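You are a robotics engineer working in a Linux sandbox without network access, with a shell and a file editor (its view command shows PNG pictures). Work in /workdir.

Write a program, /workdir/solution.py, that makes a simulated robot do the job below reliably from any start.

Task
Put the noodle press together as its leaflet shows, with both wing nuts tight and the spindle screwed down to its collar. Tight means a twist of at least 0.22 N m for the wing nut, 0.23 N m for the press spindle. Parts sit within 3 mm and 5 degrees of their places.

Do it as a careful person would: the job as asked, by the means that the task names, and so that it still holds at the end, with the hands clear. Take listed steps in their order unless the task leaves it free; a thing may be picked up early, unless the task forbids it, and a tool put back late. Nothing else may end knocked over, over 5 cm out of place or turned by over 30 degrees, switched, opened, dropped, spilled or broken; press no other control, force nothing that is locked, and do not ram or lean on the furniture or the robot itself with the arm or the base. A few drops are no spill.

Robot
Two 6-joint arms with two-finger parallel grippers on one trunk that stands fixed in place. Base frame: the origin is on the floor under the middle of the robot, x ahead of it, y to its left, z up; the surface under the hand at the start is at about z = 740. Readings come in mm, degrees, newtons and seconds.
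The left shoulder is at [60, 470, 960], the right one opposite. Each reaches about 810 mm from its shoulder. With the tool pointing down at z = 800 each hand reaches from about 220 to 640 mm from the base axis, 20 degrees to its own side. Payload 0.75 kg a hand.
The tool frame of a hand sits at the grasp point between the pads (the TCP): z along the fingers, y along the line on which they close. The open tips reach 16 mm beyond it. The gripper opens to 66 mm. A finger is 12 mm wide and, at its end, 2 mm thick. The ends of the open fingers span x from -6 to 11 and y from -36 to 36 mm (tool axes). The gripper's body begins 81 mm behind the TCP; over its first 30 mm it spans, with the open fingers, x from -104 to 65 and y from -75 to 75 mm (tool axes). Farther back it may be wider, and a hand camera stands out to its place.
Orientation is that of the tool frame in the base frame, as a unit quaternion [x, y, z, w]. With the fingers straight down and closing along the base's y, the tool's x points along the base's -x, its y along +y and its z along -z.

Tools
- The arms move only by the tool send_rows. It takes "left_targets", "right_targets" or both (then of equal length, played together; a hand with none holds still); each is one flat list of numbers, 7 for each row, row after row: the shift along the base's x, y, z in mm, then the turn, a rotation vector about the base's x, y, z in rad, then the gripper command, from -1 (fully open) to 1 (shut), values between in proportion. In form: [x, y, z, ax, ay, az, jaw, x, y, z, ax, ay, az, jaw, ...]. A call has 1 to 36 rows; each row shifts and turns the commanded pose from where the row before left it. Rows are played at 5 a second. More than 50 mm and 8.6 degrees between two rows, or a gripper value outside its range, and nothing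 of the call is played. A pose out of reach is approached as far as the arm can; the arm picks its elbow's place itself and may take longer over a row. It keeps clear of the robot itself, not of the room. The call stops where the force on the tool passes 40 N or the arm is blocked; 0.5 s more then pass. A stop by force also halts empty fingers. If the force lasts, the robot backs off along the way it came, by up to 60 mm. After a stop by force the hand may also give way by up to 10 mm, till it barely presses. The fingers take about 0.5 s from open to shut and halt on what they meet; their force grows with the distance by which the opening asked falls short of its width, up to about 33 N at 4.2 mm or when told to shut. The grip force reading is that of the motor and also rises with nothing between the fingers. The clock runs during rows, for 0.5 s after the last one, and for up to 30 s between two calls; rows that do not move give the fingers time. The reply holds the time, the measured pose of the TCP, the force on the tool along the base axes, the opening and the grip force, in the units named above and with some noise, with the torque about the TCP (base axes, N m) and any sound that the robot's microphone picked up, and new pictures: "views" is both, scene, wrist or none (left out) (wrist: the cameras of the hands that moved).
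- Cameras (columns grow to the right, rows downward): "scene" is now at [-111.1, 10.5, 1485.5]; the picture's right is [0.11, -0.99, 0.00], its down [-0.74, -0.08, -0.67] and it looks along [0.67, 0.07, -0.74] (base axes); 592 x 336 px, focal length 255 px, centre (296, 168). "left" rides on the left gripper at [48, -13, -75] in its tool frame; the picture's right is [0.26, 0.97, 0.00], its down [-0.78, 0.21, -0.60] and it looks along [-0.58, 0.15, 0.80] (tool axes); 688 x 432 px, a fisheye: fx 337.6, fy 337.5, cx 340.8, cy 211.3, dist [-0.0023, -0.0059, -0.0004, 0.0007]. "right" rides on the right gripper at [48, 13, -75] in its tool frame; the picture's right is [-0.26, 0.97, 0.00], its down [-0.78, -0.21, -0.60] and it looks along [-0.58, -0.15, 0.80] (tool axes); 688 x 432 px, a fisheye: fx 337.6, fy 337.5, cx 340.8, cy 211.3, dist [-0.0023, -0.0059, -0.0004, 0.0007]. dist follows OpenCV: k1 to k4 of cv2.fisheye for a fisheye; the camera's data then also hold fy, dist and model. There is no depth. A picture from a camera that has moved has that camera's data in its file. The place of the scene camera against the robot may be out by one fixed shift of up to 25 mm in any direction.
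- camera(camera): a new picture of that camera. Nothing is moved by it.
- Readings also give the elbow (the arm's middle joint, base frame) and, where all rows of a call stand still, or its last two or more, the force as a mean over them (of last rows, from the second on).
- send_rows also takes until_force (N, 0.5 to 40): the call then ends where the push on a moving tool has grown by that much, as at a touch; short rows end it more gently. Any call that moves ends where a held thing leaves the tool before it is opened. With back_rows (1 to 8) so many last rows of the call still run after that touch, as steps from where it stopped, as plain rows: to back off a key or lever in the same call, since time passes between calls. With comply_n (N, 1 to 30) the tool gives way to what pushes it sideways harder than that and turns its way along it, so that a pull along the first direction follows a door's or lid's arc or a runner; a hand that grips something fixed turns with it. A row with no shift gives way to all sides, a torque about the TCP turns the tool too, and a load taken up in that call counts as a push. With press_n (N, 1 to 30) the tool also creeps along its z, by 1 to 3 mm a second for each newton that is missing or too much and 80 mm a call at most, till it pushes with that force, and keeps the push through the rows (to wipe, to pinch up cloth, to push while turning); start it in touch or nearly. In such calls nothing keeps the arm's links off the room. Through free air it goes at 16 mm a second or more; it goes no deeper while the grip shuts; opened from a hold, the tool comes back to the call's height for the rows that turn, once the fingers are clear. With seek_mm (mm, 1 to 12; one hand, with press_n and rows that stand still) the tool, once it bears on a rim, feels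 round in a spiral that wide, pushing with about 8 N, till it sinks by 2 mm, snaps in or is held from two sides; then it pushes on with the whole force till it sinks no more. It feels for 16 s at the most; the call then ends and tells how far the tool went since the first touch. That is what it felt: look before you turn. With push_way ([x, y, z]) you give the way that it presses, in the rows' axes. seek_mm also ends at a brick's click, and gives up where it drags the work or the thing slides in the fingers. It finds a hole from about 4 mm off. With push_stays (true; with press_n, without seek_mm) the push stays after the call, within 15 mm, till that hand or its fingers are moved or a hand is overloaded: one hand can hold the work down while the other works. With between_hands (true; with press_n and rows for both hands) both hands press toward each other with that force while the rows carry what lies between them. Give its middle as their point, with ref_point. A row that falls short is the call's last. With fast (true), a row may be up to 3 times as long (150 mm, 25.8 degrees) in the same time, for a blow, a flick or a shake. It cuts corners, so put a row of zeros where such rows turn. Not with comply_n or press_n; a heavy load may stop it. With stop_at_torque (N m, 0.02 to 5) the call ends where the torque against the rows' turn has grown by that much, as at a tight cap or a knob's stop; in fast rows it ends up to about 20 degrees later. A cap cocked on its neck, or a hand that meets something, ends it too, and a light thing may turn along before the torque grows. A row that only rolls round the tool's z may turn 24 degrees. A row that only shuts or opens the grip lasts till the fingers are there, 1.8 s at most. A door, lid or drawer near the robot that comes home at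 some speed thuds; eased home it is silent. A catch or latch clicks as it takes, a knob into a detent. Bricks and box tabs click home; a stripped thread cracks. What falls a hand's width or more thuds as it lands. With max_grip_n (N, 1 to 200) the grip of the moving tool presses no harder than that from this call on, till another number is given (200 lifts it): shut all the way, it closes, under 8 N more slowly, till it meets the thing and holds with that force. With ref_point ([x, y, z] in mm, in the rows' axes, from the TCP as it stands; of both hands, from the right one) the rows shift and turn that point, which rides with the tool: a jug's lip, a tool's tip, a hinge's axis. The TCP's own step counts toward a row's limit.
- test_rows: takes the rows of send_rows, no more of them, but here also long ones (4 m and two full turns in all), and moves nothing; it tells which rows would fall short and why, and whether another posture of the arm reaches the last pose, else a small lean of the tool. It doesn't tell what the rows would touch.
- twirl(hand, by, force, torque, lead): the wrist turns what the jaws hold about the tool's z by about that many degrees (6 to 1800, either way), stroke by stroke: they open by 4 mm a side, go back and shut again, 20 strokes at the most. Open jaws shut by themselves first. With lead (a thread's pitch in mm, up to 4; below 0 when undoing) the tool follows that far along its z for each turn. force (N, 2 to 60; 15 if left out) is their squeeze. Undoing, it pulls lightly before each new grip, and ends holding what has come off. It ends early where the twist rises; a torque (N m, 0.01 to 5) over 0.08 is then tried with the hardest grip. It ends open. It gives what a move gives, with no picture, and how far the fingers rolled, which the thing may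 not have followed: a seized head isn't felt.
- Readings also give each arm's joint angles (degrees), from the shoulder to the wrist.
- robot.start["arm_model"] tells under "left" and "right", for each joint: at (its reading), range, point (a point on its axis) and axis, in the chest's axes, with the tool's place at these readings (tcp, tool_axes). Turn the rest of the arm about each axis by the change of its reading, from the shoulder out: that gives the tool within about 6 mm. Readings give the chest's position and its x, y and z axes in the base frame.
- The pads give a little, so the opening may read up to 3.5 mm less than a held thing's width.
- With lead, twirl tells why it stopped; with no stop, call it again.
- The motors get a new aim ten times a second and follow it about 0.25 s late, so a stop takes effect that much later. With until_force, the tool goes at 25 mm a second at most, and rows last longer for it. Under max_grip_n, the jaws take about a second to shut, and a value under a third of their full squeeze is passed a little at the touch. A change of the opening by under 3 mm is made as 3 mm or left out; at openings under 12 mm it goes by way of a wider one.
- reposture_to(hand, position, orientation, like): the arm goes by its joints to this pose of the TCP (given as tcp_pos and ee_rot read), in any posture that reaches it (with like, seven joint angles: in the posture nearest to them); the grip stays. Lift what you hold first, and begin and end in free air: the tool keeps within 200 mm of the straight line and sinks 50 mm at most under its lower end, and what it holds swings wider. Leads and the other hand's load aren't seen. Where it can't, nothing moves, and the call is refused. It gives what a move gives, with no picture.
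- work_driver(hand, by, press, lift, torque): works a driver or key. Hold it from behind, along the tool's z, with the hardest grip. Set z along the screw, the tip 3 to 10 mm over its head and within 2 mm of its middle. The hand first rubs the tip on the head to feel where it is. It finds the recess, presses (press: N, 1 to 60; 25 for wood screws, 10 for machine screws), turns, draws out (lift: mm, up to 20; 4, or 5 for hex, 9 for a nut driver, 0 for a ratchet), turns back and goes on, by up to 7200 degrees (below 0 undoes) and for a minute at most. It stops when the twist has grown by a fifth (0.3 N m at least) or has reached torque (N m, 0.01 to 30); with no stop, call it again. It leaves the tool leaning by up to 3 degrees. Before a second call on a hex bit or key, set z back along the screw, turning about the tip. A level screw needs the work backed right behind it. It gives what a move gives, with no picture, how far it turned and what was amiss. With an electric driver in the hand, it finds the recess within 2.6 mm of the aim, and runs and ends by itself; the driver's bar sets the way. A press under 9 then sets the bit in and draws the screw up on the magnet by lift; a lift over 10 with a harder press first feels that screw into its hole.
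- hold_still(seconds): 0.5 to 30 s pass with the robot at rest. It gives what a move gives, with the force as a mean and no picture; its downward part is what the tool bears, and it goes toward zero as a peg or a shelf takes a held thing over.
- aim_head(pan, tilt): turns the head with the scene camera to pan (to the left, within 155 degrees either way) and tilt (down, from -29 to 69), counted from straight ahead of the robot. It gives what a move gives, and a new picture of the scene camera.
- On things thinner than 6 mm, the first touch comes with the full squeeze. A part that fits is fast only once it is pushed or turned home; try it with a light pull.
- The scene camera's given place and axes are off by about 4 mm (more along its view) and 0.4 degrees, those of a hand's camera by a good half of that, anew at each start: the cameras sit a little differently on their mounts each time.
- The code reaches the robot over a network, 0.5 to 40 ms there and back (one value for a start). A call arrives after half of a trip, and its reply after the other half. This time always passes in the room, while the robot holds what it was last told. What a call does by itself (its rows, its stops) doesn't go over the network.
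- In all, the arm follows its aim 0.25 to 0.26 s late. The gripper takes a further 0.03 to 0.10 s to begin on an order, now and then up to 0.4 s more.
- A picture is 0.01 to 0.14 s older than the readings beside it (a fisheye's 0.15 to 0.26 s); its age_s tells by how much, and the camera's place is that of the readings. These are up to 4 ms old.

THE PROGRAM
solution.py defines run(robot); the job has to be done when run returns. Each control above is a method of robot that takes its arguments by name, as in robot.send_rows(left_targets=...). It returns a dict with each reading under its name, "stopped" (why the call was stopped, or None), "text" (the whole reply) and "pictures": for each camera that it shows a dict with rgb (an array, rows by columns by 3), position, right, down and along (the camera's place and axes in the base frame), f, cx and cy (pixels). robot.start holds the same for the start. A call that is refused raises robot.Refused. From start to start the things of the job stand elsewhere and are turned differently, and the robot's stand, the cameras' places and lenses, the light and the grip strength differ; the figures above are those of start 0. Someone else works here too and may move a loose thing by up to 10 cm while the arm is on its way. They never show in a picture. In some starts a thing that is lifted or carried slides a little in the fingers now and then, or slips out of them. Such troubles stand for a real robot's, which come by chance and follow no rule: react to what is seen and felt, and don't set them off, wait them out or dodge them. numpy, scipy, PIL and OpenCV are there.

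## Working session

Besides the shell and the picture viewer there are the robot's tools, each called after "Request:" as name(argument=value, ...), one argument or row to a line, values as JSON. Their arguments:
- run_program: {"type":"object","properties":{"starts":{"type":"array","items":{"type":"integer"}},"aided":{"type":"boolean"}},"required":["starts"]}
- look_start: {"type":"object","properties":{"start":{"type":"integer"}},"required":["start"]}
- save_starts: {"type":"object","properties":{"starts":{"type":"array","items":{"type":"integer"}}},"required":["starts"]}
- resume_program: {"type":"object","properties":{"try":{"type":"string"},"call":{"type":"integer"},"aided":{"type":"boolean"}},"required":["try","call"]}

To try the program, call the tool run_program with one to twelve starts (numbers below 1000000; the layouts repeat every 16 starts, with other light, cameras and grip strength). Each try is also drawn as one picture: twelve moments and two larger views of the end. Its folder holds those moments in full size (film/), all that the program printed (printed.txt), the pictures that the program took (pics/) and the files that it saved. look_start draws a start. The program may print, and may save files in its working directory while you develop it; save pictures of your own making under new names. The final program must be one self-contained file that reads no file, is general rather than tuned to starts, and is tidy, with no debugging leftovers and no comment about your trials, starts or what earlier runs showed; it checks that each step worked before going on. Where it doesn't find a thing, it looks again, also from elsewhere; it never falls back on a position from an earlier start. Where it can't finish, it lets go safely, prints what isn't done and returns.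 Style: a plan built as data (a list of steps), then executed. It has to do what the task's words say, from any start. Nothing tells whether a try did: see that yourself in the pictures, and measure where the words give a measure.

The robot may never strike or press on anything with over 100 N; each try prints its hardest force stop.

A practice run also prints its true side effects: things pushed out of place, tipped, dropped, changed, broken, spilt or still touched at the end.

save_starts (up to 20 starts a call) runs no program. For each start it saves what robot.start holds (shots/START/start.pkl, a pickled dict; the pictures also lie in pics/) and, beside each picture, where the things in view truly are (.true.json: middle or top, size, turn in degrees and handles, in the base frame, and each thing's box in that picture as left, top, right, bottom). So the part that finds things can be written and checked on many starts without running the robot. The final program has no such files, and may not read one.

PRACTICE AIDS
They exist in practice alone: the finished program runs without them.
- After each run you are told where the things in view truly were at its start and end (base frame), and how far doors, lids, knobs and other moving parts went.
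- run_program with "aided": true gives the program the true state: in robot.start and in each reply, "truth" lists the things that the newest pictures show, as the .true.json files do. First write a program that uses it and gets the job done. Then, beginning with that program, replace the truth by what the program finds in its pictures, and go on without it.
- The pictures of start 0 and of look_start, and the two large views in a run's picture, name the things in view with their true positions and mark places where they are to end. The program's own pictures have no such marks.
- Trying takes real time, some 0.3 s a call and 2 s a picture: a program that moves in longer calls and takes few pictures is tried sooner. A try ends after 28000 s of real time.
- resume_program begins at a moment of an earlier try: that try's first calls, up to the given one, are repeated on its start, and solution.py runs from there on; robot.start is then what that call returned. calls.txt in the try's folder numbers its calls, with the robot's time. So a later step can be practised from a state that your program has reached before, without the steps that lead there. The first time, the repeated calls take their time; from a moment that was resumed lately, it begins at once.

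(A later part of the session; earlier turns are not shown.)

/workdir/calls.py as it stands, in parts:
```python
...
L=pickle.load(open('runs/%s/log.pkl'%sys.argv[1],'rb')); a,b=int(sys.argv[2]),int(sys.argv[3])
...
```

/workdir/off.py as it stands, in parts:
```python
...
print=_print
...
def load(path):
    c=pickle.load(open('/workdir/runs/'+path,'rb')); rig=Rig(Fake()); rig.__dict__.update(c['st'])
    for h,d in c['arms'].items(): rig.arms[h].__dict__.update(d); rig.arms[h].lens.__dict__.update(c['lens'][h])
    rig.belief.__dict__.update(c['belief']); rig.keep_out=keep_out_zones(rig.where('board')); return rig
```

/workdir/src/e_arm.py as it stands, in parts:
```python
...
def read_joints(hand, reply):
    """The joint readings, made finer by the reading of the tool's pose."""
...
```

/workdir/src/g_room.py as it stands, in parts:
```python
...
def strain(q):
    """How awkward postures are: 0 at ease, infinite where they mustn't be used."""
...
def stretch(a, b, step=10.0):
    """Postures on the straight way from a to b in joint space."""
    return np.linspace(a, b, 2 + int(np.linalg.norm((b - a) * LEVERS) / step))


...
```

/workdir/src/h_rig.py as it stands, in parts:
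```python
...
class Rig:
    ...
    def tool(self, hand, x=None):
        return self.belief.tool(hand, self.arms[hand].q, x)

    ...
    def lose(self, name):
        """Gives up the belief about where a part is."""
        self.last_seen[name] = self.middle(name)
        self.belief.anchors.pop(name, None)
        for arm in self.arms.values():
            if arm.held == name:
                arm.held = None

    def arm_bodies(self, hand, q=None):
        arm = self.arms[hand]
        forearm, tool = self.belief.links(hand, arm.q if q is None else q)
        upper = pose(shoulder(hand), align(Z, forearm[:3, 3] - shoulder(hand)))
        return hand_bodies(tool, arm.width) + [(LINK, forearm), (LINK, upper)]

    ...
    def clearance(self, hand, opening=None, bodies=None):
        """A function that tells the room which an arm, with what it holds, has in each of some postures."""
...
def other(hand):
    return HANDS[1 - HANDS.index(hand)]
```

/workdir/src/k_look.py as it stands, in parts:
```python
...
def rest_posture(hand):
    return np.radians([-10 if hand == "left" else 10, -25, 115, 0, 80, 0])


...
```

```bash
cd /workdir && cat src/i_grasps.py src/c_kit.py exp/harness.py exp/drop.py off.py
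```

```text
# -------------------------------------------------------------------- grasps
PAD = np.array([3.5, 0, 8.0])  # the middle of a finger's end, in the tool frame
# A grasp, in the part's frame: the tool's pose as the fingers begin to shut (first) and once they hold; the part's width there;
# the fingers' opening before; and whether it holds the part exactly enough to fit it, or only serves to move it.
GRASP = np.dtype([("first", float, (4, 4)), ("tool", float, (4, 4)), ("cost", float), ("width", float), ("opening", float), ("fits", bool)])
STOP_OVER = 2.5  # the cost of setting a part down on the way
UPRIGHT, ON_SIDE, OVER = np.eye(3), rot(X, 90), rot(X, 180)


def spins(count):
    return np.array([pose(R=rot(Z, 360 * k / count)) for k in range(count)])


def resting(shape, R, point):
    """The pose of a shape, turned by R, whose middle is over a point and whose underside is level with it."""
    return pose(point - R @ shape.centre + Z * (R[2] @ shape.centre - (shape.corners @ R[2]).min()), R)


def pinches(points, width, opening, leans, closing=X, approach=-Z, fits=True):
    """Grasps with the pads at one of the (x, y, z, cost) points, the tool leaning about the closing line."""
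    leans = sorted({sign * lean for lean in leans for sign in (1, -1)})
    upright = np.c_[np.cross(closing, approach), closing, approach]
    tools = [(pose(point[:3], rot(closing, lean) @ upright) @ pose(-PAD), point[3] + 0.3 * (lean / 60) ** 2) for point in points for lean in leans]
    return np.array([(tool, tool, cost, width, opening, fits) for tool, cost in tools], GRASP)


class Handling:
    """How a kind of part is held and fitted.

    turns: how often it is alike in a full turn; length: given if its two ends are alike; rests: how it can lie, besides upright;
    topples: tilts from which it falls upright; sink: how much lower than the grasp the fingertips feel for what it lies on;
    entry: how far over its seat it begins to go in; falls: the least and the most that it may be let go over its seat;
    span: how far its holes are from its middle; slack: its play in its seat;
    elevations: from how high it is best seen going in, and once it is in.
    """

    def __init__(self, kind, grasps, turns, entry, elevations, slack, falls=(0, 0), span=0, length=0, rests=(), topples=(), sink=0):
        grasps = np.concatenate(grasps)
        self.grasps = grasps[PALM_CLOUD.clearance(grasps["tool"], [(KIT[kind], np.eye(4))]) > 4]
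        self.turns, self.entry, self.elevations, self.falls, self.span, self.sink = turns, entry, elevations, falls, span, sink
        self.rests, self.topples = [UPRIGHT, *rests], list(topples)
        self.play = spread_of((slack, slack, 0.5), (0.3, 0.3, 0.3))
        self.likes = spins(turns)
        if length:
            self.likes = np.vstack([self.likes, self.likes @ about(length / 2 * Z, OVER)])


HANDLING = {kind: Handling(kind, **how) for kind, how in {
    "cradle": dict(grasps=[pinches([(x, 0, z, 0.1 * (z - 10)) for x in (-27.6, 27.6) for z in (10.5, 12.5)], 6.7, 26, range(0, 51, 5)),
                           *(pinches([(24, y, 7, abs(y) / 100) for y in (-30, 0, 30)], 14, 32, range(0, 56, 5), closing, -X, False)
                             for closing in (Z, -Z))],
                   turns=2, entry=135, elevations=(10, 30), slack=0.3, falls=(0, 100), span=ROD, topples=[rot(Y, 45)], sink=2.5),
    "die": dict(grasps=[pinches([(0, 0, 19, 0)], 58, 66, range(0, 71, 5)),
                        pinches([(x, 0, 21, 0.8) for x in (-27, 27)], 4, 20, range(0, 56, 5), fits=False),
                        pinches([(0, 0, 11, 0)], 58, 66, range(115, 181, 5), fits=False)],
                turns=24, entry=8, elevations=(22, 30), slack=0.4, topples=[rot(X, 70)]),
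    "barrel": dict(grasps=[pinches([(0, 0, 63, 0), (0, 0, 50, 0.1)], 48.8, 66, range(0, 91, 10))],
                   turns=24, entry=15.5, elevations=(20, 30), slack=1.0, length=75, rests=[ON_SIDE]),
    "piston": dict(grasps=[pinches([(0, 0, 52, 0)], 41, 58, range(0, 91, 10)),
                           pinches([(0, 0, z, 0.3) for z in (8, 29)], 41, 58, range(60, 181, 10), fits=False)],
                   turns=24, entry=75, elevations=(18, 58), slack=0.6, falls=(36, 42), rests=[ON_SIDE]),
    "sleeve": dict(grasps=[pinches([(0, 0, 76, 0), (0, 0, 60, 0.2)], 21.4, 38, range(0, 91, 10))],
                   turns=24, entry=121, elevations=(10, 30), slack=0.6, falls=(0, 30), length=90, rests=[ON_SIDE]),
    "bar": dict(grasps=[pinches([(0, y, 12, (y / 50) ** 2) for y in range(-45, 46, 15)], 32, 50, range(0, 56, 5)),
                        *(pinches([(7, 0, 8, 0)], 16, 30, range(0, 56, 5), closing, -X, False) for closing in (Z, -Z))],
                turns=2, entry=31, elevations=(10, 25), slack=0.3, span=ROD, topples=[rot(Y, 50)], sink=2.5),
    "nut": dict(grasps=[pinches([(0, y, 16, 0.1 * abs(y) + abs(roll) / 40) for y in (-6, -2, 2, 6)], 39, 52, range(0, 151, 5 + abs(roll) // 5),
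                                rot(Z, roll) @ X) for roll in (-10, 0, 10)],
                turns=2, entry=8, elevations=(12, 20), slack=0.3, falls=(0, 2), rests=[ON_SIDE], sink=7),
    "spindle": dict(grasps=[pinches([(0, y, 73, abs(y) / 50) for y in (-15, 0, 15)], 16, 34, range(0, 56, 5)),
                            pinches([(x, 0, 39.5, 1) for x in (-3, 3)], 17.4, 34, range(55, 131, 5), Y)],
                    turns=2, entry=29.5, elevations=(25, 20), slack=0.3, falls=(0, 10), rests=[rot(Y, 91)]),
}.items()}


def handling(name):
    return HANDLING[kind_of(name)]


def rough_grasps(rig, name):
    """More ways to take a part that is hard to reach: a nut across its hub from any side, all else with the tool askew."""
    T = rig.where(name)
    if kind_of(name) == "nut":
        hub, foot = apply(T, 7 * Z), apply(T, KIT["nut"].corners)[:, 2].min()
        points = [(*apply(inv(T), np.r_[hub[:2], foot + height]), height / 12) for height in (12, 16, 21)]
        grasps = np.concatenate([pinches(points, opening - 18, opening, range(0, 61, 6), spin[:3, 0] @ T[:3, :3], -T[2, :3], False)
                                 for spin in spins(24) for opening in (42, 58)])
    else:
        ways = [(tilt, roll, back) for tilt in range(-26, 27, 13) for roll in range(-44, 45, 22) for back in (0, 5) if tilt or roll]
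        grasps = np.tile(handling(name).grasps, (len(ways), 1))
        for askew, (tilt, roll, back) in zip(grasps, ways):
            askew["first"] = askew["tool"] @ about(PAD, rot(X, tilt) @ rot(Z, roll)) @ pose(-back * Z)
            askew["cost"] += 1 + (abs(tilt) + abs(roll)) / 40 + back / 5
            askew["opening"] = np.minimum(askew["opening"] + abs(roll) / 3, FULL_OPENING)
        grasps = grasps.ravel()
        grasps["fits"] = False
    tips = np.vstack([cloud.groups.reshape(-1, 4)[:, :3] + 0.01 * side * Y for side, cloud in FINGER_CLOUDS.items()])
    tips = tips[tips[:, 2] > -20]
    return grasps[[shape_of(name).distance(apply(tool, tips + np.sign(tips * Y) * opening / 2), True).min() > 2.5
                   for tool, opening in grasps[["first", "opening"]]]]


def ease(rig, hand, parts, grasps, rises, bodies, slack=np.inf):
    """What it costs to hold parts at these poses by these grasps, at each of some rises and those before it.

    The result is rises x parts x grasps. The fingers are open by the slack, or as for taking the part.
    """
    tools = (parts[:, None] @ grasps["tool"]).reshape(-1, 4, 4)
    opening = np.tile(np.minimum(grasps["opening"], grasps["width"] + slack), len(parts))
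    cost, room = np.where(tools[:, 2, 2] < -0.1, 0.0, np.inf), np.full((2, len(tools)), ROOMY)
    first, costs = None, []
    for rise in rises:
        q = rig.belief.joints(hand, pose(rise * Z) @ tools)
        first = q if first is None else first
        cost = np.maximum(cost, strain(q) + np.where(np.abs(q - first).max(1) < 1.2, 0, np.inf))
        ok = np.flatnonzero(np.isfinite(cost) & (room.min(0) > 0))
        if len(ok):
            room[:, ok] = np.minimum(room[:, ok], hand_clearance(*rig.belief.links(hand, q[ok]), opening[ok], bodies))
        costs.append(np.where(room.min(0) > 0, cost + 0.8 * np.exp(-np.maximum(room, 0) / [[2], [6]]).sum(0), np.inf))
    return np.reshape(costs, (len(rises), len(parts), len(grasps)))


class Carry:
    """A way to move a part: with this hand, taking it as if it stood at start, by this grasp, to end.

    fall is how far over its seat it is let go, or None if end is only a stop-over; retreat is how far the hand then rises.
    """

    def __init__(self, cost, name, hand, start, grasp, end, fall=None):
        self.cost, self.name, self.hand, self.start, self.grasp, self.end, self.fall = cost, name, hand, start, grasp, end, fall
        self.retreat = 30 if fall is None else max(handling(name).entry - fall, 25)


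def lift_for(rig, name):
    """How far a part has to be lifted straight up to be free."""
    cloud, bodies = PART_CLOUDS[kind_of(name)], rig.bodies([name])
    rises = np.arange(25, 220, 5.0)
    room = cloud.clearance(np.array([shifted(rig.where(name), rise * Z) for rise in rises]), bodies)
    return rises[np.argmax(room > 10)]


def taking_costs(rig, name, bodies):
    """Grasps and, for each hand, what it costs to take a part by them, as if it lay in each of its like poses."""
    how, rises = handling(name), np.linspace(max(lift_for(rig, name), 55), 0, 4)
    parts = rig.where(name) @ how.likes

    def costs_of(grasps):
        before = grasps.copy()
        before["tool"] = grasps["first"]
        costs = {hand: ease(rig, hand, parts, before, rises, bodies)[-1] + grasps["cost"] for hand in HANDS}
        for hand, missed in rig.misses:
            costs[hand] += np.exp(-np.sum(((parts[:, None] @ grasps["first"] - missed) / [0.5, 0.5, 0.5, 30]) ** 2, (2, 3)))
        return grasps, costs

    grasps, costs = costs_of(how.grasps)
    return (grasps, costs) if min(cost.min() for cost in costs.values()) < 2 else costs_of(np.r_[grasps, rough_grasps(rig, name)])


def putting_costs(rig, hand, name, grasps, bodies):
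    """The heights at which a part may be let go, the ways round in which it fits, and the costs: falls x ends x grasps."""
    how = handling(name)
    ends = seat_of(rig, name) @ spins(2 if how.span else 24)
    falls = np.unique(np.linspace(*how.falls, 1 + int(np.ceil(np.ptp(how.falls) / 10))))[::-1]
    costs = ease(rig, hand, ends, grasps, np.r_[np.arange(how.entry + 20, falls[0] + 5, -25), falls], bodies, 10)[-len(falls):]
    return falls, ends, costs + (falls - falls[-1])[:, None, None] / 50 + np.where(grasps["fits"], 0, np.inf)


def plan_carry(rig, name, later=None):
    """The best way to bring a part to its seat or, failing that, to a spot from which it can be brought there.

    If its turn only comes later, when these bodies are about, then it is always brought to such a spot.
    """
    how, bodies = handling(name), rig.keep_out + rig.bodies([name])
    grasps, taking = taking_costs(rig, name, bodies)

    def carry_by(hand, k, cost, end, fall=None):
        start = rig.where(name) @ how.likes[taking[hand][:, k].argmin()] @ grasps[k]["first"] @ inv(grasps[k]["tool"])
        return Carry(cost, name, hand, start, grasps[k], end, fall)

    plans, onward_costs = [], {}
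    for hand in HANDS:
        falls, ends, putting = putting_costs(rig, hand, name, how.grasps, later or bodies)
        onward_costs[hand] = putting.min((0, 1)) + how.grasps["cost"]
        cost = taking[hand].min(0)[:len(how.grasps)] + putting + (np.inf if later else 0)
        f, e, k = np.unravel_index(cost.argmin(), cost.shape)
        plans.append(carry_by(hand, k, cost[f, e, k], ends[e], falls[f]))
    takes = {hand: cheapest(taking[hand].min(0)) for hand in HANDS}
    puts = {hand: cheapest(onward_costs[hand], 100) for hand in HANDS}
    for rests, steady in stop_overs(rig, name):
        if min(plan.cost for plan in plans) < STOP_OVER + 1.5 or not any(map(len, takes.values())):
            break

        def there(hand, chosen, around):
            alike = (rests[:, None] @ how.likes).reshape(-1, 4, 4)
            return ease(rig, hand, alike, grasps[chosen], (50, 0), around)[-1].reshape(len(rests), len(how.likes), -1)

        onward = np.full(len(rests), 6 + angle_between(rests[0, :3, 2], Z) / 45)  # with one more stop-over
        for hand in HANDS if steady else ():
            cost = there(hand, puts[hand], later or bodies) + onward_costs[hand][puts[hand]]
            onward = np.minimum(onward, cost.min((1, 2), initial=np.inf))
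        for hand in filter(lambda hand: len(takes[hand]), HANDS):
            cost = there(hand, takes[hand], bodies) + taking[hand].min(0)[takes[hand]] + onward[:, None, None] + STOP_OVER
            r, s, k = np.unravel_index(cost.argmin(), cost.shape)
            plans.append(carry_by(hand, takes[hand][k], cost[r, s, k], rests[r] @ how.likes[s]))
    plan = min(plans, key=lambda plan: plan.cost)
    if not np.isfinite(plan.cost):
        raise Setback("there is no way to take the " + name)
    return plan


def cheapest(costs, most=24):
    order = np.argsort(costs)[:most]
    return order[np.isfinite(costs[order])]


def has_room(rig, name, poses):
    """Whether a part at these poses lies wholly on the board, clear of all else."""
    on_board = np.array([rig.inland(apply(T, shape_of(name).corners)).min() > 6 for T in poses])
    return on_board & (PART_CLOUDS[kind_of(name)].clearance(poses, rig.keep_out[1:] + rig.bodies([name, "board"])) > 8)


def stop_overs(rig, name, count=4):
    """Sets of poses in which a part can be let go on the board, in easy reach and with room around it; and whether it then stays so."""
    how, shape = handling(name), shape_of(name)
    grid = apply(rig.where("board"), [(x, y, 0) for x in range(-135, 136, 15) for y in range(-340, 341, 20)])
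    grid = grid[np.any([has_room(rig, name, np.array([pose(p) @ spin for p in grid])) for spin in spins(4)[:2]], 0)]
    bodies = rig.keep_out[1:] + rig.bodies([name, "board"])
    room = np.min([body.distance(apply(inv(T), grid + lift * Z)) for body, T in bodies for lift in (5, 15)], 0)
    far = np.max([np.linalg.norm(grid - shoulder(hand), axis=1) for hand in HANDS], 0)
    score = np.minimum(room, 70) - 0.3 * np.maximum(far - 580, 0) + 0.3 * np.minimum(rig.inland(grid), 80)
    steady = how.rests + [rig.where(name)[:3, :3]] * (kind_of(name) == "nut" and rig.belief.carrier(name) is None)
    for _ in range(count if len(grid) else 0):
        spot = grid[score.argmax()]
        score = score - 1000 * (np.linalg.norm(grid - spot, axis=1) < 80)
        for k, R in enumerate(steady + how.topples):
            poses = pose(spot) @ spins(1 if how.turns > 2 and R is UPRIGHT else 24) @ resting(shape, R, np.zeros(3))
            if has_room(rig, name, poses).any():
                yield poses[has_room(rig, name, poses)], k < len(steady)


# ------------------------------------------------------------------- the kit
# Each thing's origin is the middle of its underside (the board's: of its top); long things lie along y.
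< truncated lines 245-268 >
... shape.line(a, b)
    return shape


KIT = {
    "base": base_shape(),
    "board": Shape(5.0).box((-170, -370, -12), (170, 370, 0), GREY, 4, weight=0.5),
    "stand": Shape(2.0).box((-35, -75, 0), (35, 75, 10), YELLOW, 2).drum(17.8, 10, 46, YELLOW, (0, -50), weight=0.6),
    "cradle": Shape().box((-31, -88, 0), (31, 88, 14), GREY, holes=[(0, ROD, 4.6), (0, -ROD, 4.6), (0, 0, 24.3)]),
    "die": Shape().drum(22.5, 0, 8, YELLOW, rings=(True, False)).drum(29, 8, 24, YELLOW, bore=(25.4, 10.5, 24)),
    "barrel": Shape().drum(24.4, 0, 75, GREY, bore=(21.4, 0, 75)),
    "piston": Shape().drum(20.4, 0, 57.5, WHITE),
    "sleeve": Shape().drum(10.7, 0, 90, BLACK, bore=(5.1, 0, 90)),
    "bar": Shape().box((-16, -88, 0), (16, 88, 16), RED, holes=[(0, ROD, 4.5), (0, -ROD, 4.5), (0, 0, 6)]),
    "nut": nut_shape(),
    "spindle": Shape().box((-8, -34, 64.5), (8, 34, 82), YELLOW, 5).drum(8.7, 36, 43, GREY).drum(5.8, 0, 64.5, GREY, rings=(True, False)),
}


def kind_of(name):
    return name.split()[0]


def shape_of(name):
    return KIT[kind_of(name)]


def finger_shape(side):
    """A finger, with the inner edge of its tip in the plane y = 0 of the tool frame."""
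    shape, mirror = Shape(0.5), np.array([1, side, 1])
    tip = np.array([(-1.34, 0, 16.3), (8.35, 0, 16.4), (8.35, 2.3, 16.4), (-1.34, 2.3, 16.3)]) * mirror
    knuckle = np.array([(-21.5, 5.6, -39), (19.7, 5.6, -39), (19.7, 25.6, -39), (-21.5, 22, -39)]) * mirror
    shape.hull(np.vstack([tip, knuckle]), BLACK)
    shape.hull(np.array([(x, y, z) for x in (-22, 25) for y, z in ((4, -39), (30, -39), (0, -81), (35, -81))]) * mirror, BLACK)
    shape.line(tip[0], tip[1], margin=1.5)
    for corner, share in ((0, 0.83), (2, 0.48)):
        shape.line(tip[corner], tip[corner] + share * (knuckle[corner] - tip[corner]), margin=1.5)
    return shape


FINGERS = {side: finger_shape(side) for side in (1, -1)}


def palm_shape():
    """The gripper's body in the tool frame: rail, motor, the tall block on its back, and the camera."""
    shape = Shape(4.0)
    for low, high in (((-28, -75, -115), (25, 75, -81)), ((-30, -32, -220), (28, 32, -115)),
                      ((-60, -15, -135), (-28, 15, -108)), ((25, -21, -100), (62, 21, -70))):
        shape.box(low, high, BLACK)
    shape.hull(np.array([(x, y, z) for x, z in ((-104, -86), (-55, -108), (-55, -135), (-104, -135)) for y in (-23, 23)]), BLACK)
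    return shape


def block(low, high):
    return Shape(20.0).box(low, high, BLACK)


PALM = palm_shape()
LINK = block((-28, -28, -20), (28, 28, 300))


# ---- development harness
import pickle, time, os, traceback
_print=print
def print(*a,**k):
    with open('log.txt','a') as f: _print(*a,file=f)
def say(*a): print(*a); _print(*a)
np.set_printoptions(precision=2, suppress=True, linewidth=200)
NAMES={'press base':'base','noodle press board':'board','drying stand':'stand','press spindle':'spindle','spacer sleeve':'sleeve','cradle plate':'cradle','cross bar':'bar','noodle die':'die','press barrel':'barrel','piston':'piston','wing nut':'nut'}
def truth_things(things):
    out={}; multi={'sleeve':[],'nut':[]}
    for t in things:
        n=NAMES.get(t['name'])
        if not n: continue
        yaw=t['yaw']+90*(n in('base','board','stand','cradle','bar','spindle')); h=t['size'][2]
        T=pose(t['centre'],rot(Z,yaw)@rot(X,t['tilt']))@pose((0,0,-h/2 if n!='board' else 6))
        if t['tilt']==0 and n!='board': T[2,3]=t['foot_top_z'][0]
        if n in multi: multi[n].append(T)
        else: out[n]=(KIT[n],T)
    for n,L in multi.items():
        for side,T in zip(('left','right'),sorted(L,key=lambda T:-T[1,3])): out[n+' '+side]=(KIT[n],T)
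    return out
DEV=dict(n=0,log=[])
_call=Rig.call
def call(self,name,**a):
    r=_call(self,name,**a); DEV['n']+=1
    if r.get('truth'): DEV['truth']=r['truth']
    DEV['log'].append((DEV['n'],name,a,{k:(v if k!='pictures' else {c:{x:y for x,y in p.items() if x!='rgb'} for c,p in v.items()}) for k,v in r.items()}))
    if r['stopped'] or 'out of reach' in r['text']: print(' #%d'%DEV['n'],name,'STOPPED',r['stopped'],[l for l in r['text'].split('\n') if 'reach' in l])
    snd=[l for l in r['text'].split('\n') if 'sound' in l or 'heard' in l]
    if snd: print(' #%d'%DEV['n'],snd)
    return r
Rig.call=call
def overlay(rig,view,tag=''):
    im=cv2.resize(np.clip(view.rgb,0,255).astype('uint8')[...,::-1],None,fx=2,fy=2,interpolation=cv2.INTER_CUBIC)
    e=Edges(view,rig.bodies())
    if len(e):
        off,q=e.match(1.5)
        for p,o,qq in zip(e.uv,off,q): cv2.circle(im,tuple(int(x) for x in np.rint((p+0.5)*2-0.5)),1,(0,255,0) if qq*np.exp(-o*o/2)>0.3 else (255,0,255),-1)
    cv2.imwrite('ov%03d%s.jpg'%(DEV['n'],tag),im if view.owner=='scene' else im[::-1,::-1],[1,88])
def fs(f): return 'none' if f is None else '%.2f/%.0f z%.1f'%(f.share,f.support,np.linalg.norm(f.z))
def ps(T,ref=None):
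    if ref is not None: T=inv(ref)@T
    return '%s %s'%(T[:3,3].round(1),np.degrees(rotvec(T)).round(1))
def truth_of(rig,name):
    return [(t['centre'],t['yaw'],t['tilt']) for t in DEV.get('truth',[]) if NAMES.get(t['name'])==kind_of(name)]
_search=Fit.search
def search(self,*a,**k):
    f=_search(self,*a,**k); DEV['fit']=fs(f); return f
Fit.search=search
_see=Rig.see
def see(self,view,name):
    r=_see(self,view,name); view.__dict__.setdefault('tried',{})[name]=DEV['fit']; return r
Rig.see=see
_look=Rig.look
def look(self,camera,*names):
    v=_look(self,camera,*names); DEV['n']+=camera=='scene'; keep(self,v); s=' #%d look %s'%(DEV['n'],camera)
    for n,f in v.tried.items():
        s+=' | %s %s%s'%(n,f,'' if v.found[n] else ' NO')
        if n not in('base','board'): s+=' '+near_truth(self,n)
    print(s); overlay(self,v); return v
Rig.look=look
def world(rig):
    """shift from belief world to true world"""
    b=[t for t in DEV.get('truth',[]) if t['name']=='noodle press board']
    if b: DEV['board']=np.array(b[0]['centre'],float)+6*Z
    return pose(DEV['board'])@inv(rig.where('board')) if 'board' in DEV else np.eye(4)
def near_truth(rig,n):
    if n not in rig.belief.anchors: return 'lost'
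    T=world(rig)@rig.where(n); c=apply(T,shape_of(n).centre); L=sorted(truth_of(rig,n),key=lambda t:np.linalg.norm(c-t[0]))
    return 'at%s t%.0f'%(c.round().astype(int),angle_between(T[:3,2],Z))+(' err%s y%.0f t%.0f'%((c-L[0][0]).round(1),L[0][1],L[0][2]) if L else '')
_settle=Rig.settle
def settle(self,hand,goal,within=1.2,tries=5,back=Z):
    errs=[]
    for _ in range(tries+1):
        d=difference(goal,self.tool(hand)); errs.append('%.1f|%.0f'%(np.linalg.norm(d[:3]-(d[:3]@back)*back),-d[:3]@back))
        if _==tries: ok=False; break
        ok=_settle(self,hand,goal,within,1,back)
        if ok: break
    print('    settle',' '.join(errs)); return ok
Rig.settle=settle
def checkpoint(rig,tag,**extra):
    st={k:v for k,v in rig.__dict__.items() if k not in('robot','reply','keep_out','arms','belief')}
    pickle.dump(dict(st=st,arms={h:a.__dict__ for h,a in rig.arms.items()} if 0 else {h:{k:v for k,v in a.__dict__.items() if k!='lens'} for h,a in rig.arms.items()},lens={h:a.lens.__dict__ for h,a in rig.arms.items()},belief=rig.belief.__dict__,n=DEV['n'],board=DEV.get('board'),extra=extra),open('cp_%s.pkl'%tag,'wb'))
    print('CHECKPOINT',tag,'call',DEV['n'],'clock',rig.reply['clock'])
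def restore(robot,path):
    c=pickle.load(open('/workdir/runs/'+path,'rb')); now=robot.start; robot.start=pickle.load(open('/workdir/shots/0/start.pkl','rb')); rig=Rig(robot); robot.start=rig.reply=now; rig.__dict__.update(c['st'])
    for h,d in c['arms'].items(): rig.arms[h].__dict__.update(d); rig.arms[h].lens.__dict__.update(c['lens'][h])
    for h,a in rig.arms.items():
        q=read_joints(h,robot.start)
        if np.abs(q-a.q).max()>0.02: a.q=a.aim=q; say('RESYNCED',h)
    rig.belief.__dict__.update(c['belief']); DEV['n']=c['n']; rig.keep_out=keep_out_zones(rig.where('board'))
    if c.get('board') is not None: DEV['board']=c['board']
    return rig,c['extra']
def tell(p):
    G=p.grasp['tool']; a,b=p.start@G,p.end@G; pt=apply(G,PAD)
    return '%s %s %.1f%s pt%s w%.0f take %.0f/%.0f put %.0f/%.0f'%(p.name,p.hand[0],p.cost,' fall%.0f'%p.fall if p.fall is not None else ' VIA%s'%p.end[:3,3].round().astype(int),pt.round().astype(int),p.grasp['width'],angle_between(a[:3,2],-Z),yaw_of(-a[:3,2]),angle_between(b[:3,2],-Z),yaw_of(-b[:3,2]))
def trace(cls,name,after):
    f=getattr(cls,name) if cls else globals()[name]
    def g(*a,**k):
        t=time.process_time(); r=f(*a,**k); t=time.process_time()-t; print('   ',name,after(r,*a,**k),'(%.0fs)'%t if t>3 else ''); return r
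    setattr(cls,name,g) if cls else globals().__setitem__(name,g)
trace(Fitting,'enter',lambda r,s,feeling:'%s feel=%s off %s'%(r,feeling,ps(s.offset())))
trace(Fitting,'lower',lambda r,s:ps(s.offset()))
trace(Fitting,'line_up',lambda r,s:'%s doubt %.2f'%(ps(s.offset()),s.doubt()[0]))
trace(Rig,'gauge',lambda r,s,v:fs(r))
trace(None,'plan_carry',lambda r,*a:'PLAN '+tell(r))
trace(None,'take',lambda r,rig,p:'width %.1f grip off %s'%(rig.arms[p.hand].width,ps(rig.grip(p.hand)@p.grasp['tool'])))
trace(None,'hunt',lambda r,v,n,*a,**k:n+' '+' '.join('%.0f/%.2f%s'%(merit(f),f.share,f.pose[:3,3].round().astype(int)) for f in r[:1]+r[-1:]))
trace(None,'lay',lambda r,rig,n,T:n+' '+near_truth(rig,n)+' dz%.1f'%(rig.where(n)[2,3]-T[2,3]))
trace(None,'examine',lambda r,rig,n,p:'%s %s'%(n,r))
trace(None,'seen_in_seat',lambda r,rig,n:'%s %s %s'%(n,None if r is None else ps(r),near_truth(rig,n)))
trace(None,'easiest',lambda r,rig,n,b:'%s %.1f'%(n,r))
def wstate(W):
    rig,h=W.rig,W.hand; arm=W.arm
    return 'roll %.1f tq %.2f w%.0f tool %s F%s'%(np.degrees(arm.q[5]),W.twist(),arm.width,(rig.tool(h)[:3,3]-W.tool(np.degrees(arm.q[5]))[:3,3]).round(1),np.round(rig.reply[h+'_contact_force']))
trace(Wrench,'approach',lambda r,W:'%s tilt %.0f %s'%(W.hand,angle_between(W.lean[:,2],-Z),wstate(W)))
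trace(Wrench,'engage',lambda r,W:'%s %s'%(r,wstate(W)))
_roll=Wrench.roll
def roll(W,to,step,**o):
    r=_roll(W,to,step,**o)
    if o or step<3: print('      roll',r,wstate(W))
    return r
Wrench.roll=roll
SHOTS=[]
def keep(rig,view):
    raw=dict(view.raw,rgb=cv2.imencode('.png',np.asarray(view.raw['rgb']))[1]) if 0 else {k:v for k,v in view.raw.items() if k!='rgb'}
    SHOTS.append(dict(n=DEV['n'],owner=view.owner,picture=raw,pose=view.pose,truth=DEV.get('truth'),world=world(rig),arms={h:(rig.belief.links(h,a.q),a.width) for h,a in rig.arms.items()},things={n:rig.where(n) for n in rig.belief.anchors}))
_vinit=View.__init__
def vinit(self,picture): _vinit(self,picture); self.raw=picture
View.__init__=vinit
def tr(rig):
    h=[h for h in HANDS if rig.arms[h].held]
    return '%s F%s'%(ps(rig.where(rig.arms[h[0]].held),rig.where('base')),np.round(rig.reply[h[0]+'_contact_force'])) if h else ''
_lower=Fitting.lower
def lower(self):
    g,s=Rig.glide,Rig.stir
    def glide(r,h,goal,*a,**k):
        z=(inv(r.where('base'))@goal@r.grip(h))[2,3]; x=g(r,h,goal,*a,**k); print('      glide to %.0f'%z,tr(r)); return x
    def stir(r,h,*a,**k):
        s(r,h,*a,**k); print('      stir',a,tr(r))
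    Rig.glide,Rig.stir=glide,stir
    try: return _lower(self)
    finally: Rig.glide,Rig.stir=g,s
Fitting.lower=lower
def steps(rig,first=0,last=len(PLAN),skip=()):
    line=[]
    for k in range(first,last):
        if k in skip: continue
        task,action,*a=PLAN[k]; action=globals()[action.__name__] if action.__name__ in globals() else action
        c0,t0=rig.reply['clock'],time.time(); DEV['fails']=0
        def act(rig,*a):
            try: action(rig,*a)
            except Setback as e: DEV['fails']+=1; say(' [%d #%d %s]'%(k,DEV['n'],e)); raise
        print('=== STEP',k,task); ok=perform(rig,task,act,*a)
        line.append('%d:%.0f'%(k,rig.reply['clock']-c0)); print('=== END',k,ok,'%.0f s sim %.0f real'%(rig.reply['clock']-c0,time.time()-t0))
        pickle.dump(SHOTS,open('shots.pkl','wb'))
        if not ok: say('FAILED at step',k); break
        checkpoint(rig,'%02d'%(k+1))
    say('sim s by step',' '.join(line)); perform(rig,'clear',stand_clear)
def run(robot):
    t=time.time()
    try: main(robot)
    except Exception: print(traceback.format_exc()); say(traceback.format_exc()[-350:])
    pickle.dump(SHOTS,open('shots.pkl','wb')); pickle.dump(DEV['log'],open('log.pkl','wb')); import resource; say('real %.0f s, cpu %.0f, calls %d, %d MB'%(time.time()-t,time.process_time(),DEV['n'],resource.getrusage(0).ru_maxrss/1000))
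TRIES=4
_play=Rig.play
def play(self,hand,path,still=1,touching=False,**o):
    arm=self.arms[hand]
    if DEV.get('drop') and arm.held and len(path)>6:
        DEV['drop']=False; DEV['dropped'].add(arm.held); k=int(DEV['rng'].integers(2,len(path)-1)); name=arm.held; path=list(path)
        rows=arm.rows(path[:k]); arm.opening=min(arm.width+16,66); rest=path[k:k+3]; rows+=arm.rows(rest+[rest[-1]]*4)
        arm.held=None; self.send(hand,rows); arm.held=name
        print('    DROP',name,k,len(path),self.middle(name).round()); self.lose(name); raise Lost('dropped')
    return _play(self,hand,path,still,touching,**o)
Rig.play=play
_hover=Fitting.hover
def hover(self):
    DEV['drop']=self.name not in DEV['dropped']
    try: _hover(self)
    finally: DEV['drop']=False
Fitting.hover=hover
screw=fit
NEEDS={4:[3],5:[4],6:[5],7:[3],8:[3],9:[7,8],10:[9],11:[9],12:[9]}
def drops(rig,first=0,dropped=()):
    DEV['dropped']=set(dropped); DEV['rng']=np.random.default_rng(int(time.time()*1000)%100000); bad=set()
    for k in range(first,13):
        if any(j in bad for j in NEEDS.get(k,[])): bad.add(k); continue
        task,action,*a=PLAN[k]; action=fit if k>=10 else globals()[action.__name__]; c0=rig.reply['clock']
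        def act(rig,*a):
            try: action(rig,*a)
            except Setback as e:
                (print if str(e)=='dropped' else say)(' [%d #%d %s]'%(k,DEV['n'],e))
                if str(e)=='dropped': checkpoint(rig,'d%02d'%k)
                raise
        print('=== STEP',k,task); ok=perform(rig,task,act,*a); print('=== END',k,ok,'%.0f s'%(rig.reply['clock']-c0))
        pickle.dump(SHOTS,open('shots.pkl','wb'))
        if ok: checkpoint(rig,'%02d'%(k+1))
        else: say('FAILED',k); bad.add(k); perform(rig,'clear',stand_clear)
    perform(rig,'clear',stand_clear)
def main(robot): drops(Rig(robot))
"""offline helper: load src + harness, restore a checkpoint without a robot"""
import glob,pickle,os
G=globals()
exec(''.join(open(f).read() for f in sorted(glob.glob('/workdir/src/*.py')))+open('/workdir/exp/harness.py').read(),G)
print=_print
class Fake:
    Refused=RuntimeError
    def __init__(s): s.start=pickle.load(open('/workdir/shots/0/start.pkl','rb'))
def load(path):
    c=pickle.load(open('/workdir/runs/'+path,'rb')); rig=Rig(Fake()); rig.__dict__.update(c['st'])
    for h,d in c['arms'].items(): rig.arms[h].__dict__.update(d); rig.arms[h].lens.__dict__.update(c['lens'][h])
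    rig.belief.__dict__.update(c['belief']); rig.keep_out=keep_out_zones(rig.where('board')); return rig
```

```bash
cd /workdir && cp -r src old/src_ctx11 && cat exp/ledge.py | head -60; cat ed.py; grep -n "def jacobian" -A10 src/e_arm.py; grep -n "no free way" -B12 runs/041_start62/log.txt | head -50 | cut -c1-220
```

```text
def wiggle(F,variant,catches):
    rig,hand=F.rig,F.hand; arm=rig.arms[hand]; J=jacobian(hand,arm.q); give=np.vstack([J[:3]/1000,J[5]])/arm.STIFFNESS; ledge=LEDGE-F.end[2,3]
    if variant=='A':
        rig.glide(hand,F.target(F.rise()),3.0,touching=True); rig.stir(hand,3,min(1+catches,4))
    elif variant=='B':
        rig.glide(hand,F.target(F.rise()),3.0,touching=True)
        k=np.arange(33); s=min(1+0.5*catches,3)*np.sin(k*np.pi/4); a=k*np.pi/32+catches
        rig.play(hand,arm.q+np.c_[s*np.cos(a),s*np.sin(a),-2+0*k,0.1*np.sin(k*np.pi*3/16)]@give,touching=True)
    elif variant=='C':
        k=np.arange(33); s=4*np.sin(k*np.pi/4); a=k*np.pi/32+catches; top=F.rise()+F.how.span*abs(F.offset()[2,1]); T=F.target(top-4); c=F.seat()[:3,3]
        rig.play(hand,rig.belief.joints(hand,np.array([shifted(about(c,rot(Z,1.5*np.sin(i*np.pi*3/16)))@T,(x,y,0)) for i,x,y in zip(k,s*np.cos(a),s*np.sin(a))])),touching=True)
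    else:
        rig.glide(hand,F.target(ledge+8),3.0,touching=True); F.watch()
def trial(F,variant,rng):
    rig,hand=F.rig,F.hand; ledge=LEDGE-F.end[2,3]; g0=rig.grip(hand); catches=0; tmax=0; c0=rig.reply['clock']
    top=lambda: F.rise()+F.how.span*abs(F.offset()[2,1])
    for _ in range(3):
        if F.rise()<ledge+5: rig.glide(hand,F.target(ledge+9+_*3),5.0,touching=True); F.watch()
    if top()>F.how.entry-1.5: return None
    T=shifted(about(F.seat()[:3,3],rot(Z,rng.normal(0,0.8)))@F.target(ledge-5),(*rng.normal(0,1.5,2),0))
    while catches<5:
        descend(rig,hand,T); F.watch(); t=np.degrees(abs(F.offset()[2,1])); tmax=max(tmax,t); print('     top %.1f tilt %.1f'%(top()-ledge,t))
        if top()<ledge-1.8: break
        if top()>F.how.entry-1.5: catches=7; break
        catches+=1; wiggle(F,variant,catches); T=F.target(min(ledge-5,F.rise()))
    print('TRIAL',variant,catches,'tmax %.0f turned %.0f time %.0f'%(tmax,np.degrees(np.linalg.norm(rotvec(inv(g0)@rig.grip(hand)))),rig.reply['clock']-c0)); return catches
def main(robot):
    rig=Rig(robot); steps(rig,0,2); rng=np.random.default_rng(1); n=0; R={v:[] for v in 'ABCD'}; t0=rig.reply['clock']; free=0
    for attempt in range(4):
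        try:
            if attempt: recover(rig)
            locate(rig,'cradle'); plan=plan_carry(rig,'cradle'); take(rig,plan); F=Fitting(rig,plan)
            while rig.reply['clock']-t0<1000:
                F.hover(); F.survey(); F.line_up()
                if F.enter(False):
                    while rig.reply['clock']-t0<1000:
                        c=trial(F,'ABCD'[n%4],rng)
                        if c is None: break
                        if c: R['ABCD'[n%4]].append(c); n+=1
                        else: free+=1
                rig.glide(F.hand,F.target(F.how.entry+18),8.0)
            break
        except Setback as e:
            say(e,'ABCD'[n%4]); R['ABCD'[n%4]].append(9); n+=1
            for h in HANDS:
                if rig.arms[h].opening<1 and not rig.arms[h].held: rig.fingers(h,20); rise_by(rig,h,70)
    say(R,'free',free)
def sub(f,a,b):
    f='/workdir/'+(f if '/' in f else 'src/'+f+'.py')
    s=open(f).read(); assert s.count(a)==1,(f,a,s.count(a)); open(f,'w').write(s.replace(a,b))
61:def jacobian(hand, q):
62-    moved = forward(hand, q + 1e-4 * np.eye(6))
63-    here = forward(hand, q)
64-    return np.array([difference(T, here) for T in moved]).T / 1e-4
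65-
66-
67-def read_joints(hand, reply):
68-    """The joint readings, made finer by the reading of the tool's pose."""
69-    q = np.radians(np.array(reply[hand + "_joint angles"])[[0, 1, 3, 4, 5, 6]])
70-    q *= [1, 1, 1, 1, 1, 1] if hand == "right" else [-1, 1, 1, -1, 1, -1]
71-    read = pose(reply[hand + "_tcp_pos"], Rotation.from_quat(reply[hand + "_ee_rot"]).as_matrix())
95-      glide to 194 [  0.9  -2.  200.8] [   1.    -0.9 -179.6] F[-5.  6. -2.]
96-      stir (3, 3) [  1.3  -0.4 191.1] [   0.8    1.5 -179.3] F[11. -9.  4.]
97-      glide to 185 [  1.2  -0.5 191.3] [   1.1   -0.3 -179.6] F[ 12. -14.   0.]
98- #95 look right | base 0.61/73 z0.2 | cradle 0.76/334 z3.5 at[509 -11 950] t7 err[ 0.6 -0.7  0.3] y90 t7
99-      glide to 191 [ -5.2   0.6 204.6] [   2.3   -2.3 -179.8] F[ 3. -2. -5.]
100-      stir (3, 4) [  4.5   5.5 198.9] [   4.    -1.7 -178.4] F[ 9. -6. -0.]
101-      glide to 193 [  3.7   4.2 197.6] [   3.1   -2.2 -179. ] F[ 2. -2. -4.]
102- #99 look right | base 0.64/56 z1.7 | cradle 0.50/240 z6.6 NO at[511  -6 957] t2 err[8.8 3.9 5.6] y89 t7
103-      glide to 198 [ -0.7   7.4 205.4] [   2.4   -1.7 -179.1] F[ 4. -2. -8.]
104- #101 send_rows STOPPED stopped in row 20 (left hand): the held thing left the tool; the commanded pose is now the measured one []
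105- [3 #101 the cradle has slipped out of the fingers]
106-Setback at 'slide the cradle plate down the rods': the cradle has slipped out of the fingers.
107:Setback at 'slide the cradle plate down the rods': no free way for the left arm.
108:Setback at 'slide the cradle plate down the rods': no free way for the left arm.
109-=== END 3 False 270 s
110-FAILED 3
111:Setback at 'clear': no free way for the left arm.
112:Setback at 'clear': no free way for the left arm.
113:Setback at 'clear': no free way for the left arm.
114:Setback at 'clear': no free way for the left arm.
115:Setback at 'clear': no free way for the left arm.
116:Setback at 'clear': no free way for the left arm.
117:Setback at 'clear': no free way for the left arm.
118:Setback at 'clear': no free way for the left arm.
```

```bash
cd /workdir && cat src/l_wrench.py; cat calls.py; ls runs | tail -30
```

```text
# ------------------------------------------------------------------- screwing
class Wrench:
    """Screws a wing nut or the spindle down: the two fingers are the pins of a wrench, which the tool's roll turns.

    That also works with the tool leaning, as it must at the far end of the arm's reach.
    """
    # grip: the height on the part, once it is down, at which the pins bear; depth: how far their tips reach past it;
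    # pins: their opening; clear, back: the opening and the retreat that free them for the way back;
    # wings: the part's axis that they push on; pitch and travel: of the thread; step: degrees for each row
    KINDS = {"nut": dict(grip=12.5, depth=5, pins=26, clear=34, back=33, wings=0, pitch=1.25, travel=7, step=7.2),
             "spindle": dict(grip=75, depth=20.5, pins=42, clear=42, back=52, wings=1, pitch=1.5, travel=8.5, step=4)}
    END, SWEEP, LIMIT = 125, 250, 170  # rolls: where a stroke ends, how long it is, and how far the wrist may go
    TIGHT = 0.38  # N m over the twist that it runs with; some of it is lost between fingers and wings

    def __init__(self, rig, name):
        self.rig, self.name = rig, name
        self.__dict__.update(self.KINDS[kind_of(name)])
        self.running = []  # the twist at the end of each free stroke
        self.overshoot = 0.0  # how much deeper than asked the pins come to rest
        cost, self.hand, self.lean = min(self.stances(), key=lambda stance: stance[0])
        if not np.isfinite(cost):
            raise Setback("the %s is out of reach" % name)
        self.arm = rig.arms[self.hand]

    def point(self):
        return apply(seat_of(self.rig, self.name), (self.grip - self.travel) * Z)

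    def postures(self, hand, lean, back, rolls):
        q = self.rig.belief.joints(hand, pose(self.point(), lean) @ pose((self.depth - 16.3 - back) * Z))
        return np.array([np.r_[q[:5], np.radians(roll)] for roll in rolls])

    def stances(self):
        """(cost, hand, the tool's lean) for all ways to stand over the part."""
        rig, rolls = self.rig, np.linspace(-self.END, self.END, 11)
        bodies = rig.keep_out + rig.bodies([self.name])
        for hand in HANDS:
            out = unit((self.point() - shoulder(hand)) * [1, 1, 0])
            for tilt in range(0, 40, 2):
                lean = rot(np.cross(out, Z), tilt) @ np.c_[-out, np.cross(Z, out), -Z]
                q = np.vstack([self.postures(hand, lean, back, rolls) for back in (0, self.back + 15)])
                room = hand_clearance(*rig.belief.links(hand, q), self.clear, bodies).min()
                yield strain(q).max() + (tilt / 15) ** 2 + np.exp(-max(room, -3) / 3), hand, lean

    def posture(self, roll, back=0.0):
        return self.postures(self.hand, self.lean, back, [roll])[0]

    def tool(self, roll, back=0.0):
        return self.rig.belief.tool(self.hand, self.posture(roll, back))

    def rolled(self):
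        return np.degrees(self.arm.aim[5])

    def twist(self):
        return -np.array(self.rig.reply[self.hand + "_wrist_torque"]) @ self.rig.tool(self.hand)[:3, 2]

    def roll(self, to, step, **options):
        rolls = np.linspace(self.rolled(), to, 1 + max(1, int(np.ceil(abs(to - self.rolled()) / step))))[1:]
        return self.rig.play(self.hand, [np.r_[self.arm.aim[:5], np.radians(roll)] for roll in rolls], touching=True, **options)

    def across(self):
        """The roll at which the fingers stand on either side of the part's wings."""
        wings = self.rig.where(self.name)[:3, self.wings]
        return min(range(-165, 15, 5), key=lambda roll: abs(self.tool(roll)[:3, 1] @ wings))

    def approach(self):
        rig, hand = self.rig, self.hand
        self.arm.opening = FULL_OPENING
        go(rig, hand, self.tool(self.across(), self.back + 15), [self.tool(roll) for roll in np.linspace(-self.END, self.END, 7)])
        rig.anchor(hand)
        rig.belief.loosen(self.name, "pose", spread_of((0.3, 0.3, 0.5), (0.3, 0.3, 10)))
        rig.look(hand, self.name)
        self.arm.opening = self.clear
        rig.settle(hand, self.tool(self.across(), self.back), 1.5, 3, -self.lean[:, 2])

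    def engage(self):
        """Brings the pins down between the wings. True if they got there."""
        rig, arm = self.rig, self.arm
        if not rig.glide(self.hand, self.tool(self.rolled(), self.overshoot), 12.0, touching=True):
            return False
        arm.side, arm.opening = np.zeros(6), self.pins
        if not rig.play(self.hand, [], still=2):
            return False
        off = difference(rig.tool(self.hand), self.tool(self.rolled()))[:3]
        self.overshoot = np.clip(self.overshoot - 0.5 * off[2], -4, 7)
        return arm.width < self.pins + 4 and np.hypot(*off[:2]) < 8 and off[2] < 9

    def release(self):
        """Takes the pins off the wings, and up."""
        self.roll(self.rolled() - 24, 12)
        self.arm.opening = self.clear
        for _ in range(3):  # a call ends early when the part is felt to leave the fingers
            if self.rig.glide(self.hand, self.tool(self.rolled(), self.back), 14.0, touching=True):
                break

    def tighten(self):
        """Turns on in small steps from where the twist began to rise. True if the part became tight."""
        free = np.clip(np.median(self.running or [0.15]), 0.08, 0.22)
        self.arm.aim = self.posture(self.rolled())
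        for count in range(50):
            self.roll(self.rolled() + 1.3, 2)
            if self.twist() > free + self.TIGHT:
                return True
            if self.rolled() > self.LIMIT or count > 6 and self.twist() < free + 0.08:
                break
        return False

    def run(self):
        """True if the part became tight; False if the pins lost it on the way."""
        self.approach()
        tight = False
        for _ in range(int(2 * self.travel / self.pitch) + 6):
            engaged = self.engage()
            runs = engaged and self.roll(self.END, self.step, stop_at_torque=0.16)
            if runs:
                self.running.append(self.twist())
            elif engaged:
                tight = self.tighten()
            self.release()
            if not runs:
                break
            self.roll(self.END - self.SWEEP, 22)
            self.arm.bias[:5] += 0.3 * (self.arm.aim - self.arm.q)[:5]
        self.rig.glide(self.hand, self.tool(self.rolled(), self.back + 15), 12.0)
        jolted(self.rig)
        return tight


def screw(rig, name):
    """Puts a nut or the spindle on its thread, screws it tight, and sees that it is all the way down."""
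    fit(rig, name)
    wrench = Wrench(rig, name)
    for _ in range(8):
        if wrench.run():
            break
        fit(rig, name)
    else:
        raise Setback("the %s didn't become tight" % name)
    offset = seen_in_seat(rig, name)
    if offset is None or offset[2, 3] > 1.5 - wrench.travel:
        raise Setback("the %s is tight, but not down" % name)
import pickle,sys,numpy as np
np.set_printoptions(precision=1,suppress=True,linewidth=200)
L=pickle.load(open('runs/%s/log.pkl'%sys.argv[1],'rb')); a,b=int(sys.argv[2]),int(sys.argv[3])
for n,name,arg,r in L:
    if a<=n<=b:
        h=arg.get('hand') or ('left' if 'left_targets' in arg else 'right'); rows=np.reshape(arg.get(h+'_targets',[0]*7),(-1,7))
        print(n,name[:4],h[0],'%.0f'%r['clock'],len(rows),rows[:,:3].sum(0),'j%.0f'%(33*(1-rows[-1,6])),''.join('%s=%s '%(k[:5],v) for k,v in arg.items() if 'targets' not in k and name=='send_rows'),'->',np.array(r[h+'_tcp_pos']),'F',np.round(r[h+'_contact_force']).astype(int),'w',r[h+'_gripper_width'],(r['stopped'] or '')[:50])
038_start24
038_start27
038_start28
038_start29
038_start30
038_start31
039_start32
039_start35
039_start38
039_start40
039_start44
039_start47
040_start32
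040_start50
040_start52
040_start55
040_start57
040_start61
041_start49
041_start50
041_start53
041_start57
041_start59
041_start62
042_start21
042_start32
042_start38
042_start44
042_start61
042_start62
```

```bash
cd /workdir && python3 calls.py 041_start62 99 120; cat > t8.py <<'E'
from off import *
rig=load('041_start62/cp_03.pkl'); L=pickle.load(open('runs/041_start62/log.pkl','rb'))
rig.lose('cradle')
for n,name,arg,r in L:
    if n in(101,L[-1][0]):
        for h,a in rig.arms.items():
            a.q=a.aim=read_joints(h,r); a.width=r[h+'_gripper_width']; a.opening=a.width
        for h,a in rig.arms.items():
            print(n,h,a.width,'strain',strain(a.q),np.degrees(a.q).round(),'room',rig.clearance(h)(a.q[None]),'arm',rig.clearance(h,bodies=rig.arm_bodies(other(h)))(np.array([a.q,rest_posture(h)])),rig.tool(h)[:3,3])
            print(rig.clearance(h)(stretch(a.q,rest_posture(h))).round())
E
python3 t8.py
```

```text
99 send r 339 1 [0. 0. 0.] j66 views=wrist  -> [540.1 -62.8 978.5] F [-1 -1  0] w 66.0 
100 send l 342 7 [-6.9 -2.7 22.5] j0  -> [473.5  -7.6 972.3] F [ 4 -2 -8] w 5.9 
101 send l 346 27 [  5.2   3.3 -19.1] j0  -> [461.1 -10.9 970.8] F [-3  3 -3] w 0.0 stopped in row 20 (left hand): the held thing left
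101 left 0.0 strain inf [ -48.   54.   21.   -8.   88. -135.] room [15.] arm [15. 15.] [458.86  -2.79 970.92]
[15. 15. 15. 15. 15. 15. 15. 15. 15. 15. 15. 15. 15. 15. 15. 15. 15. 15. 15. 15. 15. 15. 15. 15. 15. 15. 15. 15. 15. 15. 15. 15. 15. 15. 15. 15. 15. 15. 15. 15. 15. 15. 15. 15. 15. 15. 15. 15. 15.
 15. 15. 15. 15. 15. 15. 15. 15. 15. 15. 15. 15. 15. 15. 15. 15. 15. 15. 15. 15. 15. 15. 15. 15. 15. 15. 15. 15. 15. 15. 15. 15. 15. 15. 15. 15. 15. 15. 15. 15. 15. 15. 15. 15. 15. 15. 15. 15. 15.
 15. 15. 15. 15. 15. 15.]
101 right 66.0 strain 0.0 [ 25.  40.  78.  95.  57. 146.] room [15.] arm [15. 15.] [542.17 -69.36 987.9 ]
[15. 15. 15. 15. 15. 15. 15. 15. 15. 15. 15. 15. 15. 15. 15. 15. 15. 15. 15. 15. 15. 15. 15. 15. 15. 15. 15. 15. 15. 15. 15. 15. 15. 15. 15. 15. 15. 15. 15. 15. 15. 15. 15. 15. 15. 15. 15. 15. 15.
 15. 15. 15. 15. 15. 15. 15. 15. 15. 15. 15. 15. 15. 15. 15. 15. 15. 15. 15. 15. 15. 15. 15. 15.]
```

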